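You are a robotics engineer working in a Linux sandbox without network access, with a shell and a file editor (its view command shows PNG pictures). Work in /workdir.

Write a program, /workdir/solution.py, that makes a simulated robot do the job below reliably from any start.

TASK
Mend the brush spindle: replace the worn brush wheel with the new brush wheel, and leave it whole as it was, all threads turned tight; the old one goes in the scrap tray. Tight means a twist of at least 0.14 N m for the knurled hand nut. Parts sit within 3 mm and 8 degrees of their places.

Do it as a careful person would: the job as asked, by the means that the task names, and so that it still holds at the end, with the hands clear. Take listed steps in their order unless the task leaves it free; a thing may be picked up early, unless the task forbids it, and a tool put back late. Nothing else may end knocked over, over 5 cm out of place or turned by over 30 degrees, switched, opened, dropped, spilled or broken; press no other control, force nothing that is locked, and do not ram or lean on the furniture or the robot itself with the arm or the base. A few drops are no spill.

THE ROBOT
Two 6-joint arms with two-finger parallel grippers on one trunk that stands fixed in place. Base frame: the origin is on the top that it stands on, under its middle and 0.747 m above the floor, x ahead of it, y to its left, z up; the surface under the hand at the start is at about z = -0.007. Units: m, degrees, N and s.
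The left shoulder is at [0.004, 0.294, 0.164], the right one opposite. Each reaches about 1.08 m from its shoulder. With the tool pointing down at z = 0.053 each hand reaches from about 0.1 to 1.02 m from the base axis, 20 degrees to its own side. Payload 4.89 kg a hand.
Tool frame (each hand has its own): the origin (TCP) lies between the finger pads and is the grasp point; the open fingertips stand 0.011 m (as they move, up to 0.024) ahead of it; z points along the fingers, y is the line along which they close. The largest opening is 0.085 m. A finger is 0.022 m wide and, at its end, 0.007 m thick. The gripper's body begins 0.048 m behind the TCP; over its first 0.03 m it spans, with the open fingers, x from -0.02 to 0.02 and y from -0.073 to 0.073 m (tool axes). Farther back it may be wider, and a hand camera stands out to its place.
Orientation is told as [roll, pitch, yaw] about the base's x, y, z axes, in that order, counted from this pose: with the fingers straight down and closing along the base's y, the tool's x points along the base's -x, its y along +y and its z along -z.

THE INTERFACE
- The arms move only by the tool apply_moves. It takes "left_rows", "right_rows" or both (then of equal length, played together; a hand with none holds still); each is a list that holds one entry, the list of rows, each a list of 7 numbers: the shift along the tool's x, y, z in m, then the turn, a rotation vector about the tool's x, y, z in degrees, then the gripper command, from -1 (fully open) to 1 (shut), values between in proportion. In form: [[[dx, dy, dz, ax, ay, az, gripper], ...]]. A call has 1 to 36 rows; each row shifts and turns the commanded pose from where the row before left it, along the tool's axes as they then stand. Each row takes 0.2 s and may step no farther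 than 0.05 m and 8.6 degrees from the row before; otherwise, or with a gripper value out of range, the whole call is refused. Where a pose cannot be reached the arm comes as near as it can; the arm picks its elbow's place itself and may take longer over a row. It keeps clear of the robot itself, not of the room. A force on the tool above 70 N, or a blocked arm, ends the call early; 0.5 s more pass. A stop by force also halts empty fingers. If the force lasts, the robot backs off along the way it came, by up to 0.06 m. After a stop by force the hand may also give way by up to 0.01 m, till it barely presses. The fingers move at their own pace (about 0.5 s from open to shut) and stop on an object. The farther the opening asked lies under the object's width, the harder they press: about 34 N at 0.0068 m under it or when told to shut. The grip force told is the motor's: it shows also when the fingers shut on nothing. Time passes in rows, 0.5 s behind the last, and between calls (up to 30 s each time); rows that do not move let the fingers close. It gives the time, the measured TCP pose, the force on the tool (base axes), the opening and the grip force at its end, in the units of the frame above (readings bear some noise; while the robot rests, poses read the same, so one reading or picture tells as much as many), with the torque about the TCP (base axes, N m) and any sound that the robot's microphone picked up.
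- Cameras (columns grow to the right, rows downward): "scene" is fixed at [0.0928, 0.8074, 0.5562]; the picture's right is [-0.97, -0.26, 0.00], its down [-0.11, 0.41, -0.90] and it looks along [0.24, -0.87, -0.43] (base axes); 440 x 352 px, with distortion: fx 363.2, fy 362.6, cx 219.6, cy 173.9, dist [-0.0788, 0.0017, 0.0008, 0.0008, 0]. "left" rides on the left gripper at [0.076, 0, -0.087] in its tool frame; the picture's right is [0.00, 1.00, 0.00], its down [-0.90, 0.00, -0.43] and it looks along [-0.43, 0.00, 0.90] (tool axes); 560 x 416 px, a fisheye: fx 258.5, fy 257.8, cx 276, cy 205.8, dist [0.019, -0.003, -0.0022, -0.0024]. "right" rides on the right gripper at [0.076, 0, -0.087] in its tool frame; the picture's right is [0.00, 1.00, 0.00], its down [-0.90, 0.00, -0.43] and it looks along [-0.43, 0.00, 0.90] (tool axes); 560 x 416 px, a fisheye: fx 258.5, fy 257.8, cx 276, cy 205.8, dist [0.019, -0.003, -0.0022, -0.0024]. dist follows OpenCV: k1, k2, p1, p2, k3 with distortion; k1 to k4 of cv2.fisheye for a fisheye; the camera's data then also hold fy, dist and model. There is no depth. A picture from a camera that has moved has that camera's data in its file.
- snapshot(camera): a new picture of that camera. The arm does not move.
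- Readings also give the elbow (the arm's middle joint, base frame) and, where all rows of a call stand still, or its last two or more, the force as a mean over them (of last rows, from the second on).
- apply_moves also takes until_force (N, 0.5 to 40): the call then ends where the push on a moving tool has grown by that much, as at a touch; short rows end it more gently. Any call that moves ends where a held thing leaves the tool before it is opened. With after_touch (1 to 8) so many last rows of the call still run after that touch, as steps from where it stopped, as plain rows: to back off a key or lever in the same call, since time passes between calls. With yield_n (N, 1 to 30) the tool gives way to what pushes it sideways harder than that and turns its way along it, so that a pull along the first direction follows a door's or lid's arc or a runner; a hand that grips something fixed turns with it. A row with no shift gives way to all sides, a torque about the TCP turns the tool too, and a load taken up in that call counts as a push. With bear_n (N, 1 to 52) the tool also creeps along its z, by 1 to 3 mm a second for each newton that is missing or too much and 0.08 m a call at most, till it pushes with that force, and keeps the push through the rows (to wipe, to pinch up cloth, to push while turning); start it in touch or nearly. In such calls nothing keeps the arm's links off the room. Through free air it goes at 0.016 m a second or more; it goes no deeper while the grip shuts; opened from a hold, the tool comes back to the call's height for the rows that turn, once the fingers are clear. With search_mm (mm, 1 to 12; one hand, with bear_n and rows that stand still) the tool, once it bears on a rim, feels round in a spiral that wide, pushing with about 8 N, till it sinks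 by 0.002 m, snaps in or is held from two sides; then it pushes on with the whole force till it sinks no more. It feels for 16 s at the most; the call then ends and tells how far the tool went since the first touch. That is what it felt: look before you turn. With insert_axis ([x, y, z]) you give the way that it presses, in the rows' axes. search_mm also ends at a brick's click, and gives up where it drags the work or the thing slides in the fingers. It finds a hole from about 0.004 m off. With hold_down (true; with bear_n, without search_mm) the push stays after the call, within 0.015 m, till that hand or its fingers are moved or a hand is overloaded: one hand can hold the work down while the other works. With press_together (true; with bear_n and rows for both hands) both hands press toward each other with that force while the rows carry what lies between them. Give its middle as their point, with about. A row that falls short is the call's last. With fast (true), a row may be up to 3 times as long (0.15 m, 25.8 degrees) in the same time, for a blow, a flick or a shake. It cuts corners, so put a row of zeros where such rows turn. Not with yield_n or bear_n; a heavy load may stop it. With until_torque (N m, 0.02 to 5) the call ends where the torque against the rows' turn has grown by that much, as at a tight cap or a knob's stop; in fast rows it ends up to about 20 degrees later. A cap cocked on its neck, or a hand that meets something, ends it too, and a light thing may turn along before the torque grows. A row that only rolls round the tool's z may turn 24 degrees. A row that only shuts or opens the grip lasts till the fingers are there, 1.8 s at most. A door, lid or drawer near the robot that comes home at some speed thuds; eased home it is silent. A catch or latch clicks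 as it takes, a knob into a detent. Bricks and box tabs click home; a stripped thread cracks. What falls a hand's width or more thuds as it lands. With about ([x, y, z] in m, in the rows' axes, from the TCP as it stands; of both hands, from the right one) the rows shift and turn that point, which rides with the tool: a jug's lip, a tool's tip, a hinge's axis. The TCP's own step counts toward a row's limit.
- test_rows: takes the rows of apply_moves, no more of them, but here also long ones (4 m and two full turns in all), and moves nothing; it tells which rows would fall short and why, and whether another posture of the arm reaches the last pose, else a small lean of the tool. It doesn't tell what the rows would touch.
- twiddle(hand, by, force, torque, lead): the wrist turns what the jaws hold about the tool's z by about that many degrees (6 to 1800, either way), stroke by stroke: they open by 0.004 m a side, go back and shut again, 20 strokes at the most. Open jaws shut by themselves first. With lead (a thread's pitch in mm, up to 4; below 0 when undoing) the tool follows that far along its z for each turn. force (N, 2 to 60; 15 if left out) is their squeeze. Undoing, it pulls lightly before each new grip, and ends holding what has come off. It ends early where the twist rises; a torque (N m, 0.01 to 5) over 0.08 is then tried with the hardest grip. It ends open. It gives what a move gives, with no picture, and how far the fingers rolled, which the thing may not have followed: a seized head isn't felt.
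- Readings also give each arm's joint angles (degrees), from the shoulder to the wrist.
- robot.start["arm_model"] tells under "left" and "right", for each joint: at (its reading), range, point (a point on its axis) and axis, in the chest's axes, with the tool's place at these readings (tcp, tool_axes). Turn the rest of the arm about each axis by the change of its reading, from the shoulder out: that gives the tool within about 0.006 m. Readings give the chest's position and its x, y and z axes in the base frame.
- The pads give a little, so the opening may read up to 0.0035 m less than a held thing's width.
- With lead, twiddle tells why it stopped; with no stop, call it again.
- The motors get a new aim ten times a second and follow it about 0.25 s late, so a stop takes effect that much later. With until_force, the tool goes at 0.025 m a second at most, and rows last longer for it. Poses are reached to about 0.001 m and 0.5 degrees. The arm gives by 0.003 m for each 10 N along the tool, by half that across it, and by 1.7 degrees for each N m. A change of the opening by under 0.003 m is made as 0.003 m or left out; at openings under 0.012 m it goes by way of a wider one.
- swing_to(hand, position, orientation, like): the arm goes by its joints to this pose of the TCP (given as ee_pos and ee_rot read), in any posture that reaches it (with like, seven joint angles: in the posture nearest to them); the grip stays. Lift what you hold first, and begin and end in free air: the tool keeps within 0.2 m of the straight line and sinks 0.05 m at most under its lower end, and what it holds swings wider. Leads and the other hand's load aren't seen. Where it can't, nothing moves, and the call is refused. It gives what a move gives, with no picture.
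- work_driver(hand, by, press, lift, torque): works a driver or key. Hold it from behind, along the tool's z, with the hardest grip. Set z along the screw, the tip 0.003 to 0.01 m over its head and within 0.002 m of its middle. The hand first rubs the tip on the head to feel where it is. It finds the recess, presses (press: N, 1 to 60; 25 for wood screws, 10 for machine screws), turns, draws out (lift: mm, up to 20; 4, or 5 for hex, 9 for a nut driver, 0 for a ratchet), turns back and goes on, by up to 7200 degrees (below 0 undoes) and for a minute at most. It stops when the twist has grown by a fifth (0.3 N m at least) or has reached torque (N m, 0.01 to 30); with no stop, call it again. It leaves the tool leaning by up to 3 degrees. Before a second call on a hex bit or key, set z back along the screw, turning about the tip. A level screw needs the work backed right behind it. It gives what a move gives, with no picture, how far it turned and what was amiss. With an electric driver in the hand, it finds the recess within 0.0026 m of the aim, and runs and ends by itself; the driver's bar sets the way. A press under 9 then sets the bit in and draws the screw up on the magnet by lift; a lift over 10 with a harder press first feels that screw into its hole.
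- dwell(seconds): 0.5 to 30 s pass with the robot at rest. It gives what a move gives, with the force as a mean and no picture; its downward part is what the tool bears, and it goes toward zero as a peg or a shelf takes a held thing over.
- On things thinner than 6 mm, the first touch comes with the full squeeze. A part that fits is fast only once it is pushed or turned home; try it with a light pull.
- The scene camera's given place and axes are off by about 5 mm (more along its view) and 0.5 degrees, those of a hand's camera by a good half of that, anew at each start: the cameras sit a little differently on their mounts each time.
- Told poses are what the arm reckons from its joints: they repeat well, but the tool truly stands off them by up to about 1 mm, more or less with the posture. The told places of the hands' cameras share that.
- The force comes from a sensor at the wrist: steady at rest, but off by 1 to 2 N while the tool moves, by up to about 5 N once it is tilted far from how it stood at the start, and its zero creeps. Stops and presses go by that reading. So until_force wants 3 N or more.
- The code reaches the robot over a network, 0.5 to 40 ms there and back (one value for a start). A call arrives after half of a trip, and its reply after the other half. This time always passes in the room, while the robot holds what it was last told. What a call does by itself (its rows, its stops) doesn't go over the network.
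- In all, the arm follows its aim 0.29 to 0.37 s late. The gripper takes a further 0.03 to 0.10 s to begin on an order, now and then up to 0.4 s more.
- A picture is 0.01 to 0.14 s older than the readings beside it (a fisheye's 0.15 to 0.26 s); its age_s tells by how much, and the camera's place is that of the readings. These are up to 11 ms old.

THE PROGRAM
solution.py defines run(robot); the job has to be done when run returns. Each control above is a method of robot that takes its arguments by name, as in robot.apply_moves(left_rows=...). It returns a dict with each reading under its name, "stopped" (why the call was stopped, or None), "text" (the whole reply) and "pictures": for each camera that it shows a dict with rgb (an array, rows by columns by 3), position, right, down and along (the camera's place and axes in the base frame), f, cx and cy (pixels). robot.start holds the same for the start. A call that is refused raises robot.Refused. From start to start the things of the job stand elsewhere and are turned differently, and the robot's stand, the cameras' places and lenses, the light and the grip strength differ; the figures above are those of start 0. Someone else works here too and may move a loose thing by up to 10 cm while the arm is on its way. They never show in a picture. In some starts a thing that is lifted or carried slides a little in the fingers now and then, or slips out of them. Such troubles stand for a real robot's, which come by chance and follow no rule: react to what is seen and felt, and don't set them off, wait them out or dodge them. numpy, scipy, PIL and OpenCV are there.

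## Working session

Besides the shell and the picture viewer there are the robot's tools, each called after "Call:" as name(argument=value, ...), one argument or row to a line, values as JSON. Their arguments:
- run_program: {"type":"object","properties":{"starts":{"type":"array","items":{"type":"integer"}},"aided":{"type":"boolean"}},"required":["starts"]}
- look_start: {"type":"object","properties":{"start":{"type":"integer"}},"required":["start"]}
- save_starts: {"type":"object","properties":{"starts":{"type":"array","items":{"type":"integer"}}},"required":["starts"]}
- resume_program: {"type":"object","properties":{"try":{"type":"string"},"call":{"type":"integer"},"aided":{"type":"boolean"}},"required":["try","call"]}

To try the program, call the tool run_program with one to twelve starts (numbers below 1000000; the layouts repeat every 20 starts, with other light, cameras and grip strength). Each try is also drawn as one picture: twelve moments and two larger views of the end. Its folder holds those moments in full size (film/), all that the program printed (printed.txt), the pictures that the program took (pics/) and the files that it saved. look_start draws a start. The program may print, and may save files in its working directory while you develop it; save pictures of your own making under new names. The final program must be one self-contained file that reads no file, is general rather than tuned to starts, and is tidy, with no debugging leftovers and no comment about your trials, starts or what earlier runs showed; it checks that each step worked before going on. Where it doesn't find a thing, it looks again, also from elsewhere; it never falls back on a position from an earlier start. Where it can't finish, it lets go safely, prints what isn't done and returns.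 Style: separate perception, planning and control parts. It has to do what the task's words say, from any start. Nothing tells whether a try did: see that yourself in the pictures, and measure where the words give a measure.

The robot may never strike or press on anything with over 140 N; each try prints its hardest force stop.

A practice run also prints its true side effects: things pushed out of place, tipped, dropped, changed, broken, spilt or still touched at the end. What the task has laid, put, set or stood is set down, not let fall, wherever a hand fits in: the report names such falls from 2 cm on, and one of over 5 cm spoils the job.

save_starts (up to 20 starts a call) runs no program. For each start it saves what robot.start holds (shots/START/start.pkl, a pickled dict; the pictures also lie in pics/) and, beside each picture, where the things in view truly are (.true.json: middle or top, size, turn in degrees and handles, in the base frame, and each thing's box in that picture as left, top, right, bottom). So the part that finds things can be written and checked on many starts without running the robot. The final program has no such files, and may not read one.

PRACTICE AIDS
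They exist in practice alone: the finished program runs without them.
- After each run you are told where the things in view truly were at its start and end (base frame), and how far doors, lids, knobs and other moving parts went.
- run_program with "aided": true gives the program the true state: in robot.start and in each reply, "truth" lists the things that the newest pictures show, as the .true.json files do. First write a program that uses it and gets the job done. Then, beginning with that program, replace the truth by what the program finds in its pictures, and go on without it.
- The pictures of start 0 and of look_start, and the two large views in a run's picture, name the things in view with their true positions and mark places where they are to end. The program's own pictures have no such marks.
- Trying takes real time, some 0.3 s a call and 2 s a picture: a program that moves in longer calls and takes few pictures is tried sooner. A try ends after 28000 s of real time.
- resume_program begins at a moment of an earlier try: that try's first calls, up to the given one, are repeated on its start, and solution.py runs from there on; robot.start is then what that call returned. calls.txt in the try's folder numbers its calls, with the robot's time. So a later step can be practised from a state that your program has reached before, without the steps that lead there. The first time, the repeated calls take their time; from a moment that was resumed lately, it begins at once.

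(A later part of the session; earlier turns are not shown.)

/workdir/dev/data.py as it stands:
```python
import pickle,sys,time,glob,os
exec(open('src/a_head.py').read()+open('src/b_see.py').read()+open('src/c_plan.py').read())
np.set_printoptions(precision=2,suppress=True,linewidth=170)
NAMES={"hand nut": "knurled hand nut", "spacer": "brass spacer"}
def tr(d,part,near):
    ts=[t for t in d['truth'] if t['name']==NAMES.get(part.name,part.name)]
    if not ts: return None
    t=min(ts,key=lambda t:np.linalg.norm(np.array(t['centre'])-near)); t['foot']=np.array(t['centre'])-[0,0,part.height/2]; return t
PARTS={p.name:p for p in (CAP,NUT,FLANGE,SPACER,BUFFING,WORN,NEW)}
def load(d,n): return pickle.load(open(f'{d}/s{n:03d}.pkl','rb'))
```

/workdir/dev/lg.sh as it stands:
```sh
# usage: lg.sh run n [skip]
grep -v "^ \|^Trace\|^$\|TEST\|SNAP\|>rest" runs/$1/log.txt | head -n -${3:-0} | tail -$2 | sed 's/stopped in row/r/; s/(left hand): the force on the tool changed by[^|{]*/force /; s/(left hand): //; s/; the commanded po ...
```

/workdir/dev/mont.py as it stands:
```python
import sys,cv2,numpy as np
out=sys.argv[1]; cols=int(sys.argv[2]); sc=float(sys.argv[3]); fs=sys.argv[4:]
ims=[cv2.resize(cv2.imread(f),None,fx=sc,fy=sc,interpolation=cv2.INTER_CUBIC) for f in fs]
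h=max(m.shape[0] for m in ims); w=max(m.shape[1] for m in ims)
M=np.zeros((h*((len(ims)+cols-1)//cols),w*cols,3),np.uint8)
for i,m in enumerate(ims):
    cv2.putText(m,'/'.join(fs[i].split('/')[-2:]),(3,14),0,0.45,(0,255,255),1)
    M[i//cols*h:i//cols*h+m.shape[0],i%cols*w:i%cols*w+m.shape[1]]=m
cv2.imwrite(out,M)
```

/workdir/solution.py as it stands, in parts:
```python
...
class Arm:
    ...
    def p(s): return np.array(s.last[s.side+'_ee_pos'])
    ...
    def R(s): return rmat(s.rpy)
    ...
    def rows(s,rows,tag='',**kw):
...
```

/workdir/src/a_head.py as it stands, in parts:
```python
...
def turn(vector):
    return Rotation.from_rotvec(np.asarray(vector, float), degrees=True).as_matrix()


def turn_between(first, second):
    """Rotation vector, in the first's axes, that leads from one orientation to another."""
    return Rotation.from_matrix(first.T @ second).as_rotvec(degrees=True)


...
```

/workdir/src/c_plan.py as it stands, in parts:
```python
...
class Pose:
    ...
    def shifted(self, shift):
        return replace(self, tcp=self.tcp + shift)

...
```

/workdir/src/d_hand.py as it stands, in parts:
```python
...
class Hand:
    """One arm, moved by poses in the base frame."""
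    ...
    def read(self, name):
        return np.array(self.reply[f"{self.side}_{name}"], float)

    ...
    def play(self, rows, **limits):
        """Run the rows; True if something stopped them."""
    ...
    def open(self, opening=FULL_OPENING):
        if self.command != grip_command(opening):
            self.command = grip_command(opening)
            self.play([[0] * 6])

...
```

```bash
cd /workdir && for s in 2 5 6; do echo == $s; sh dev/lg.sh 011_start$s 5 1; done; for s in 4 9; do echo == $s; grep -v "^ \|^Trace\|^$\|TEST\|SNAP\|>rest" runs/011_start$s/log.txt | grep -A12 "lower_on_shaft>move" | head -14 | sed 's/stopped in row/r/; s/(left hand): the force on the tool changed by[^|{]*/force /; s/^\([0-9]* t[0-9.]*\) [a-z_>]*>\([a-z_]*>[a-z_]*\) /\1 \2 /; s/  */ /g' | cut -c1-190; done
```

```text
== 2
110 t160.5 take_off>feel [208.3 55.9 163.6] [0.1 -0.2 -29.9] F [0.2 0.0 0.2] Tz 0.02 op 0.0634 0.0 
111 t161.3 settle>move [208.4 55.8 163.5] [0.0 0.3 -29.9] F [0.4 -0.1 0.2] Tz 0.02 op 0.0634 0.1 
112 t162.9 shut_on>open [208.5 55.8 163.8] [0.1 0.3 -29.9] F [0.1 0.4 2.3] Tz 0.02 op 0.0439 40.7 
NOTE hold clamp flange snap 15 [0.2 -0.1 0.0] sup 0.57 vs truth [-0.3 0.7 0.1] tilt 0 yaw -78.0
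115 t166.1 take_off>feel [209.2 55.5 205.8] [0.0 0.2 -29.9] F [0.3 -0.3 0.1] Tz -0.01 op 0.0 32.9 STOP r 9 the held thing left the tool | in hand [-0.5 0.3 -42.1] t0
== 5
199 t281.3 settle>move [277.6 289.0 33.1] [0.0 30.2 -30.2] F [-2.1 -1.5 -0.6] Tz -0.22 op 0.0588 0.1 
200 t282.1 settle>move [278.7 289.8 33.0] [0.0 30.2 -30.2] F [-1.9 -0.8 -0.7] Tz -0.19 op 0.0588 0.1 
201 t283.2 shut_on>open [278.8 289.8 33.1] [0.0 30.2 -30.2] F [-1.9 -0.6 -0.5] Tz -0.2 op 0.038 42.9 
NOTE hold new brush wheel snap 24 [-0.4 0.2 0.0] sup 0.68 vs truth [-1.4 0.8 -1.7] tilt 0 yaw -82.0
205 t286.0 travel>move [278.1 289.6 182.3] [0.1 30.1 -30.1] F [-1.2 -0.3 -1.6] Tz -0.14 op 0.0 32.2 STOP r 5 the held thing left the tool | in hand [7.5 0.4 -147.5] t0
== 6
289 t369.3 pick_up>move [390.2 460.2 64.1] [0.1 0.0 0.0] F [0.2 0.1 0.3] Tz 0.0 op 0.0591 0.1 
290 t371.4 pick_up>feel [390.4 460.2 33.5] [0.1 0.0 0.0] F [-0.1 0.3 0.7] Tz 0.0 op 0.0591 0.1 
291 t373.1 shut_on>open [390.4 460.2 33.4] [0.1 0.0 0.0] F [0.0 0.3 1.1] Tz -0.01 op 0.0375 39.9 
NOTE hold buffing wheel snap 34 [0.0 0.0 0.0] sup 0.63 vs truth [0.3 0.3 0.6] tilt 0 yaw -74.0
295 t375.6 travel>move [390.0 460.2 173.7] [0.1 -0.1 0.0] F [0.3 0.1 -0.3] Tz -0.03 op 0.0 31.0 STOP r 4 the held thing left the tool | in hand [2.1 -0.3 -140.9] t0
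== 4
204 t283.7 lower_on_shaft>move [259.3 11.5 214.5] [-0.1 30.0 1.8] F [0.1 1.4 -1.3] Tz 0.12 op 0.0384 31.6 | in hand [0.2 -0.3 0.6] t0
205 t284.5 settle>move [259.7 12.4 214.7] [0.5 29.8 1.5] F [0.1 1.1 -1.9] Tz 0.13 op 0.0384 31.5 | in hand [0.7 0.4 0.4] t1
206 t285.3 settle>move [259.2 11.6 214.5] [-0.1 30.0 1.8] F [0.0 1.1 -1.7] Tz 0.13 op 0.0384 31.6 | in hand [0.3 -0.4 -0.4] t0
NOTE hold new brush wheel snap 25 [0.5 0.0 0.0] sup 0.43 vs truth [0.1 -0.6 0.4] tilt 0 yaw -149.0
209 t288.4 lower_on_shaft>feel [258.8 11.6 182.6] [-0.1 30.0 1.8] F [-0.1 1.6 -1.4] Tz 0.17 op 0.0384 31.9 | in hand [-0.3 0.6 0.5] t0
210 t290.4 lower_on_shaft>feel [258.4 11.7 169.5] [-0.1 30.0 1.8] F [0.0 0.7 -1.4] Tz 0.1 op 0.0384 31.6 | in hand [0.1 0.5 0.6] t0
211 t291.2 settle>move [258.8 11.4 170.2] [0.0 30.1 1.8] F [-0.8 1.5 -1.0] Tz 0.09 op 0.0384 31.6 | in hand [0.8 -0.3 -0.1] t0
212 t292.1 settle>move [258.7 11.4 170.0] [-0.1 30.0 1.8] F [-0.1 1.2 -1.1] Tz 0.1 op 0.0384 31.8 | in hand [0.8 -0.2 0.1] t0
213 t292.9 settle>move [258.7 11.9 169.9] [-0.2 30.1 1.2] F [-1.3 -0.7 -1.0] Tz 0.12 op 0.0384 31.5 | in hand [0.9 0.3 0.2] t0
214 t294.5 lower_on_shaft>feel [258.8 11.7 153.8] [-0.1 30.0 1.3] F [-0.6 0.4 -2.1] Tz 0.07 op 0.0384 31.4 STOP r 6 force | in hand [0.7 0.5 0.3] t0
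NOTE lower new brush wheel snap 25 [-0.2 -0.1 40.0] sup 0.00 vs truth [-0.7 -0.4 -0.3] tilt 0 yaw -149.0
215 t295.3 lower_on_shaft>move [259.0 11.4 157.7] [0.4 30.0 2.0] F [-3.8 -1.7 -3.6] Tz 0.1 op 0.0384 32.4 | in hand [0.5 0.5 -0.6] t1
NOTE hold new brush wheel snap 26 [0.8 0.0 0.0] sup 0.35 vs truth [0.3 -0.5 0.7] tilt 1 yaw -149.0
218 t297.2 settle>move [258.9 11.8 157.9] [-0.2 30.0 1.8] F [-4.9 -4.0 -3.6] Tz 0.12 op 0.0384 31.4 | in hand [0.6 0.5 0.2] t0
== 9
193 t288.4 lower_on_shaft>move [316.6 54.6 213.3] [0.0 30.1 2.3] F [-1.1 -2.1 -1.2] Tz -0.14 op 0.0376 30.5 | in hand [0.8 0.6 0.6] t0
NOTE hold new brush wheel snap 25 [-1.2 -0.0 0.0] sup 0.41 vs truth [-1.9 0.3 -0.4] tilt 0 yaw -45.0
196 t291.6 lower_on_shaft>feel [316.9 55.3 181.0] [0.0 30.1 2.3] F [-1.0 -1.8 -1.0] Tz -0.12 op 0.0376 30.7 | in hand [1.4 -0.1 0.9] t0
197 t292.5 settle>move [317.2 54.3 180.8] [-0.2 29.8 2.6] F [-1.2 -2.0 -0.8] Tz -0.14 op 0.0376 30.9 | in hand [0.9 0.0 1.1] t0
198 t293.4 settle>move [316.3 54.4 180.6] [-0.1 29.8 2.6] F [-1.0 -2.0 -1.4] Tz -0.14 op 0.0376 30.6 | in hand [0.8 -0.1 0.3] t0
199 t294.3 settle>move [316.9 55.2 180.3] [0.1 30.3 2.2] F [-1.0 -2.0 -1.0] Tz -0.13 op 0.0376 30.3 | in hand [1.6 -0.1 0.6] t0
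200 t296.2 lower_on_shaft>feel [316.5 54.3 169.2] [0.1 30.2 2.2] F [-0.7 -1.7 -1.0] Tz -0.11 op 0.0376 30.6 | in hand [0.9 -0.2 0.7] t0
201 t297.1 settle>move [316.4 54.4 169.0] [-0.1 29.8 2.6] F [-0.9 -1.5 -1.4] Tz -0.1 op 0.0376 30.0 | in hand [0.7 -0.1 0.9] t1
202 t298.0 settle>move [316.7 54.6 169.0] [-0.2 30.1 2.5] F [-3.9 -3.2 -0.4] Tz -0.12 op 0.0376 30.9 | in hand [1.6 -0.3 0.9] t0
203 t299.9 lower_on_shaft>feel [316.6 54.4 147.3] [0.3 29.9 2.3] F [-1.6 -2.1 -2.2] Tz -0.14 op 0.0376 30.8 STOP r 7 force | in hand [1.6 0.5 0.6] t1
NOTE lower new brush wheel snap 25 [-0.1 -0.2 34.6] sup 0.00 vs truth [-1.6 -0.8 -0.6] tilt 1 yaw -45.0
204 t300.8 lower_on_shaft>move [316.7 54.9 151.8] [-0.1 30.1 2.5] F [-4.8 -4.4 -2.3] Tz -0.13 op 0.0376 31.4 | in hand [1.7 0.3 1.1] t0
NOTE hold new brush wheel snap 26 [-0.9 -0.0 0.0] sup 0.36 vs truth [-2.5 -0.5 -1.1] tilt 0 yaw -44.0
207 t302.7 settle>move [316.7 55.0 151.8] [-0.2 30.1 2.5] F [-5.4 -4.2 -2.0] Tz -0.13 op 0.0376 31.0 | in hand [1.7 0.3 1.1] t0
```

```bash
cd /workdir && grep -h -o "STOP [^|{]*" runs/011_start3/log.txt | sort | uniq -c | sort -rn | head -3; cat > dev/e10.py <<'E'

def run(robot):
    hand = Hand(robot, "left")
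    aim = [hand.read("ee_pos"), hand.axes]
    def go(rows, tag, **k):
        hand.play(rows, **k)
        for r in rows:
            aim[0] = aim[0] + aim[1] @ r[:3]; aim[1] = aim[1] @ turn(r[3:])
        e = (hand.read("ee_pos") - aim[0]) * 1000; a = aim[1] @ turn_between(aim[1], hand.axes)
        print(tag, " ".join(f"{v:.1f}" for v in (*e, *a)))
    def to(p, tag, step=0.04, **k):
        n = int(max(np.linalg.norm(p.tcp - aim[0]) / step, np.linalg.norm(turn_between(aim[1], p.axes)) / 8)) + 1
        v = turn_between(aim[1], p.axes) / n; d = (p.tcp - aim[0]) / n; R = aim[1]; rows = []
        for i in range(n):
            rows.append(np.r_[R.T @ d, v]); R = R @ turn(v)
        go(rows, tag, **k)
    P = Pose(np.array([0.36, 0.25, 0.33]), 0, 30)
    to(P, "long")
    for i in range(2): go([np.zeros(6)], "zero")
    for i in range(4): P = P.shifted(np.array([0.0001, 0, 0])); to(P, "x+.1")
    for i in range(4): P = P.shifted(np.array([0, -0.0004, 0])); to(P, "y-.4")
    for i in range(4): P = P.shifted(np.array([0, 0, -0.002])); to(P, "z-2")
    for i in range(4): P = P.shifted(np.array([0, 0, -0.01])); to(P, "z-10 feel", 0.005, until_force=5)
    for i in range(4): P = P.shifted(np.array([0, 0, 0.01])); to(P, "z+10")
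    for i in range(3): P = P.shifted(np.array([0, 0, -0.01])); to(P, "z-10 yield", 0.005, until_force=10, yield_n=3)
    print(hand.reply["text"][:600])
    for i in range(4):
        to(P.shifted(np.array([0.1, 0.05, 0.05])), "away"); to(P, "back")
E
cat src/a_head.py src/b_see.py src/c_plan.py src/d_hand.py dev/e10.py > solution.py
```

```text
     10 STOP stopped in row 5 (left hand): the force on the tool changed by as much as was asked; the commanded pose now lies on the row's line  
      4 STOP stopped in row 4 (left hand): the force on the tool changed by as much as was asked; the commanded pose now lies on the row's line  
      1 STOP stopped in row 9 (left hand): the torque grew by the amount asked; the commanded pose is now the measured one  
```

Call:
run_program(
  starts=[4],
  aided=true,
)

```text
start 4: the program ran to its end; ended at 36 s after 34 calls; force stops 0; side effects: none; picture: runs/021_start4/film.png
truly, at the start (base frame, m): spindle stand middle [0.254, 0.011, 0.08], turned -92.0 degrees; black brush wheel middle [0.254, 0.011, 0.049], turned -92.0 degrees; new brush wheel middle [0.291, 0.171, 0.005], turned -135.0 degrees; buffing wheel middle [0.254, 0.011, 0.121], turned -92.0 degrees; clamp flange middle [0.254, 0.011, 0.138], turned -92.0 degrees; knurled hand nut middle [0.254, 0.011, 0.15], turned -92.0 degrees; end cap middle [0.254, 0.011, 0.168], turned -92.0 degrees; worn brush wheel middle [0.254, 0.011, 0.085], turned -92.0 degrees; scrap tray inside top [0.235, -0.205, -0.004], turned -135.0 degrees; leaflet middle [0.596, 0.004, 0.125], turned -89.0 degrees; bearing oil bottle cap middle [0.536, -0.537, 0.112], turned -103.0 degrees
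truly, at the end (base frame, m): spindle stand middle [0.254, 0.011, 0.08], turned -92.0 degrees; black brush wheel middle [0.254, 0.011, 0.049], turned -92.0 degrees; new brush wheel middle [0.291, 0.171, 0.005], turned -135.0 degrees; buffing wheel middle [0.254, 0.011, 0.121], turned -92.0 degrees; clamp flange middle [0.254, 0.011, 0.138], turned -92.0 degrees; knurled hand nut middle [0.254, 0.011, 0.15], turned -92.0 degrees; end cap middle [0.254, 0.011, 0.168], turned -92.0 degrees; worn brush wheel middle [0.254, 0.011, 0.085], turned -92.0 degrees; scrap tray inside top [0.235, -0.205, -0.004], turned -135.0 degrees; bearing oil bottle cap middle [0.536, -0.537, 0.112], turned -103.0 degrees; leaflet middle [0.596, 0.004, 0.125], turned -89.0 degrees
long -0.5 -0.2 0.2 -0.1 -0.2 0.2
zero -0.1 -0.4 0.1 0.1 -0.1 0.2
zero -0.1 -0.4 0.1 0.1 -0.1 0.2
x+.1 -0.1 0.3 0.1 0.1 -0.1 0.2
x+.1 -0.2 0.3 0.1 0.1 -0.1 0.2
x+.1 -0.3 0.3 0.1 0.1 -0.1 0.2
x+.1 -0.4 0.3 0.1 0.1 -0.1 0.2
y-.4 0.8 0.5 -0.7 0.1 -0.1 0.2
y-.4 0.2 -0.1 -0.7 0.1 -0.2 0.1
y-.4 0.2 0.3 -0.7 0.1 -0.1 0.2
y-.4 0.2 0.7 -0.7 0.1 -0.2 0.2
z-2 0.0 -0.1 -0.4 0.1 -0.2 0.1
z-2 -0.1 -0.1 -0.3 0.1 -0.1 0.2
z-2 0.1 0.0 -0.2 0.1 -0.1 0.2
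z-2 0.0 0.0 -0.7 0.1 -0.1 0.2
z-10 feel 0.1 0.0 -0.6 0.1 -0.1 0.2
z-10 feel 0.0 0.0 0.2 0.1 -0.1 0.2
z-10 feel 0.2 0.0 -0.2 0.1 -0.1 0.2
z-10 feel 0.1 -0.1 -0.5 0.1 -0.1 0.2
z+10 0.5 0.1 -0.2 0.1 -0.2 0.2
z+10 0.3 0.2 0.0 0.1 -0.2 0.2
z+10 0.2 0.3 0.0 0.1 -0.2 0.2
z+10 0.0 0.1 0.1 0.1 -0.2 0.2
z-10 yield 0.2 0.1 -0.9 0.1 -0.1 0.2
z-10 yield 0.2 0.1 -0.7 0.1 -0.1 0.1
z-10 yield 0.9 -0.4 -0.7 0.1 -0.1 0.1
time: 24.4
left_ee_pos: [0.3613, 0.248, 0.2913]
left_ee_rot: [0.1, 29.9, 0.1]
left_wrist_force: [-0.4, 0.9, -1.0]
left_ft_torque: [-0.12, -0.06, 0.1]
left_opening: 0.0853
left_gripper_force: 0.1
left_joint angles: [5.1, -5.6, 0.0, 100.9, 65.5, 87.5, 4.5]
left_elbow: [0.0178, 0.417, 0.5869]
right_ee_pos: [0.4793, -0.292, 0.421]
right_ee_rot: [0.0, 0.0, 0.0]
right_wrist_force: [0.1, -0.2, 0.0]
right_ft_torque: [0.02, 0.01, 0.0]
right_opening: 0.0853
right_gripper_force: 0.0
right_joint angles: [-0.8, -9.0, 0.0, 87.4, 78.3, 90.0, -0.8]
right_elbow: [-0.0069, -0.4119, 0.5839]
left joints allow a t
away 0.2 0.7 -0.7 0.1 -0.1 0.1
back 0.4 0.3 -1.0 0.2 -0.2 0.1
away 0.6 0.3 -0.4 0.1 -0.1 0.1
back 0.5 -0.2 -0.7 0.2 -0.2 0.1
away 0.7 0.0 -0.4 0.1 -0.1 0.1
back 0.8 0.4 -0.6 0.2 -0.2 0.1
away 0.8 0.6 -0.8 0.1 -0.1 0.1
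back 0.5 0.1 -0.7 0.2 -0.2 0.1
```

```bash
cd /workdir && python3 dev/t6.py "
h=dict(rims=(),profile=((0.0192,0.0152),(0.0192,0.0242),(0.0185,0.025)))
J=[(p.name,replace(p,**h)) for p in (BUFFING,WORN,NEW)]"; python3 - <<'E'
exec(open('dev/data.py').read())
fs=[]
for d,n in [('runs/011_start3',22),('runs/011_start7',22),('runs/011_start3',20),('runs/011_start3',25),('runs/011_start3',31),('runs/011_start3',18)]:
    p=load(d,n); f=f'v/{d[5:]}_{n}.png'; cv2.imwrite(f,np.asarray(p['rgb'])[...,::-1]); fs.append(f)
os.system('python3 dev/mont.py v/m.png 3 0.8 '+' '.join(fs))
E
```

```text
buffing wheel () ((0.0192, 0.0152), (0.0192, 0.0242), (0.0185, 0.025))
   hold_pin   7 x -0.25±0.52 y -0.20±0.47 sup 0.95 min 0.93 z   0.5±0.5 hex 0.6 max 7.8
   hold_sp   13 x -0.32±0.27 y -0.17±0.52 sup 0.88 min 0.82 z   0.6±0.3 hex -0.2 max 11.8
   hold_tab   8 x -0.11±0.48 y  0.05±0.47 sup 0.95 min 0.88 z   0.5±0.4 hex 0.3 max 6.3
   spindle   13 x -0.00±0.16 y -0.21±0.37 sup 0.85 min 0.79 z  -0.0±0.5 hex 1.4 max 4.6
   table      8 x  0.20±0.47 y -0.05±0.51 sup 0.89 min 0.81 z  -0.5±0.3 hex 0.5 max 3.5
worn brush wheel () ((0.0192, 0.0152), (0.0192, 0.0242), (0.0185, 0.025))
   hold_sp   12 x  0.12±0.31 y -0.08±0.52 sup 0.71 min 0.66 z  -0.5±0.9 hex -0.5 max 15.0
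   spindle   12 x  0.12±0.14 y  0.07±0.28 sup 0.91 min 0.88 z  -1.0±0.7 hex 2.3 max 5.9
new brush wheel () ((0.0192, 0.0152), (0.0192, 0.0242), (0.0185, 0.025))
   hold_pin  11 x  0.00±0.47 y -0.07±0.25 sup 0.99 min 0.93 z  -1.3±0.3 hex 1.3 max 5.2
   hold_tab  12 x -0.05±0.50 y  0.06±0.39 sup 0.98 min 0.93 z  -1.0±0.6 hex 0.6 max 6.3
   table     13 x  0.02±0.45 y -0.00±0.46 sup 0.98 min 0.86 z  -1.7±0.9 hex -0.1 max 2.7
```

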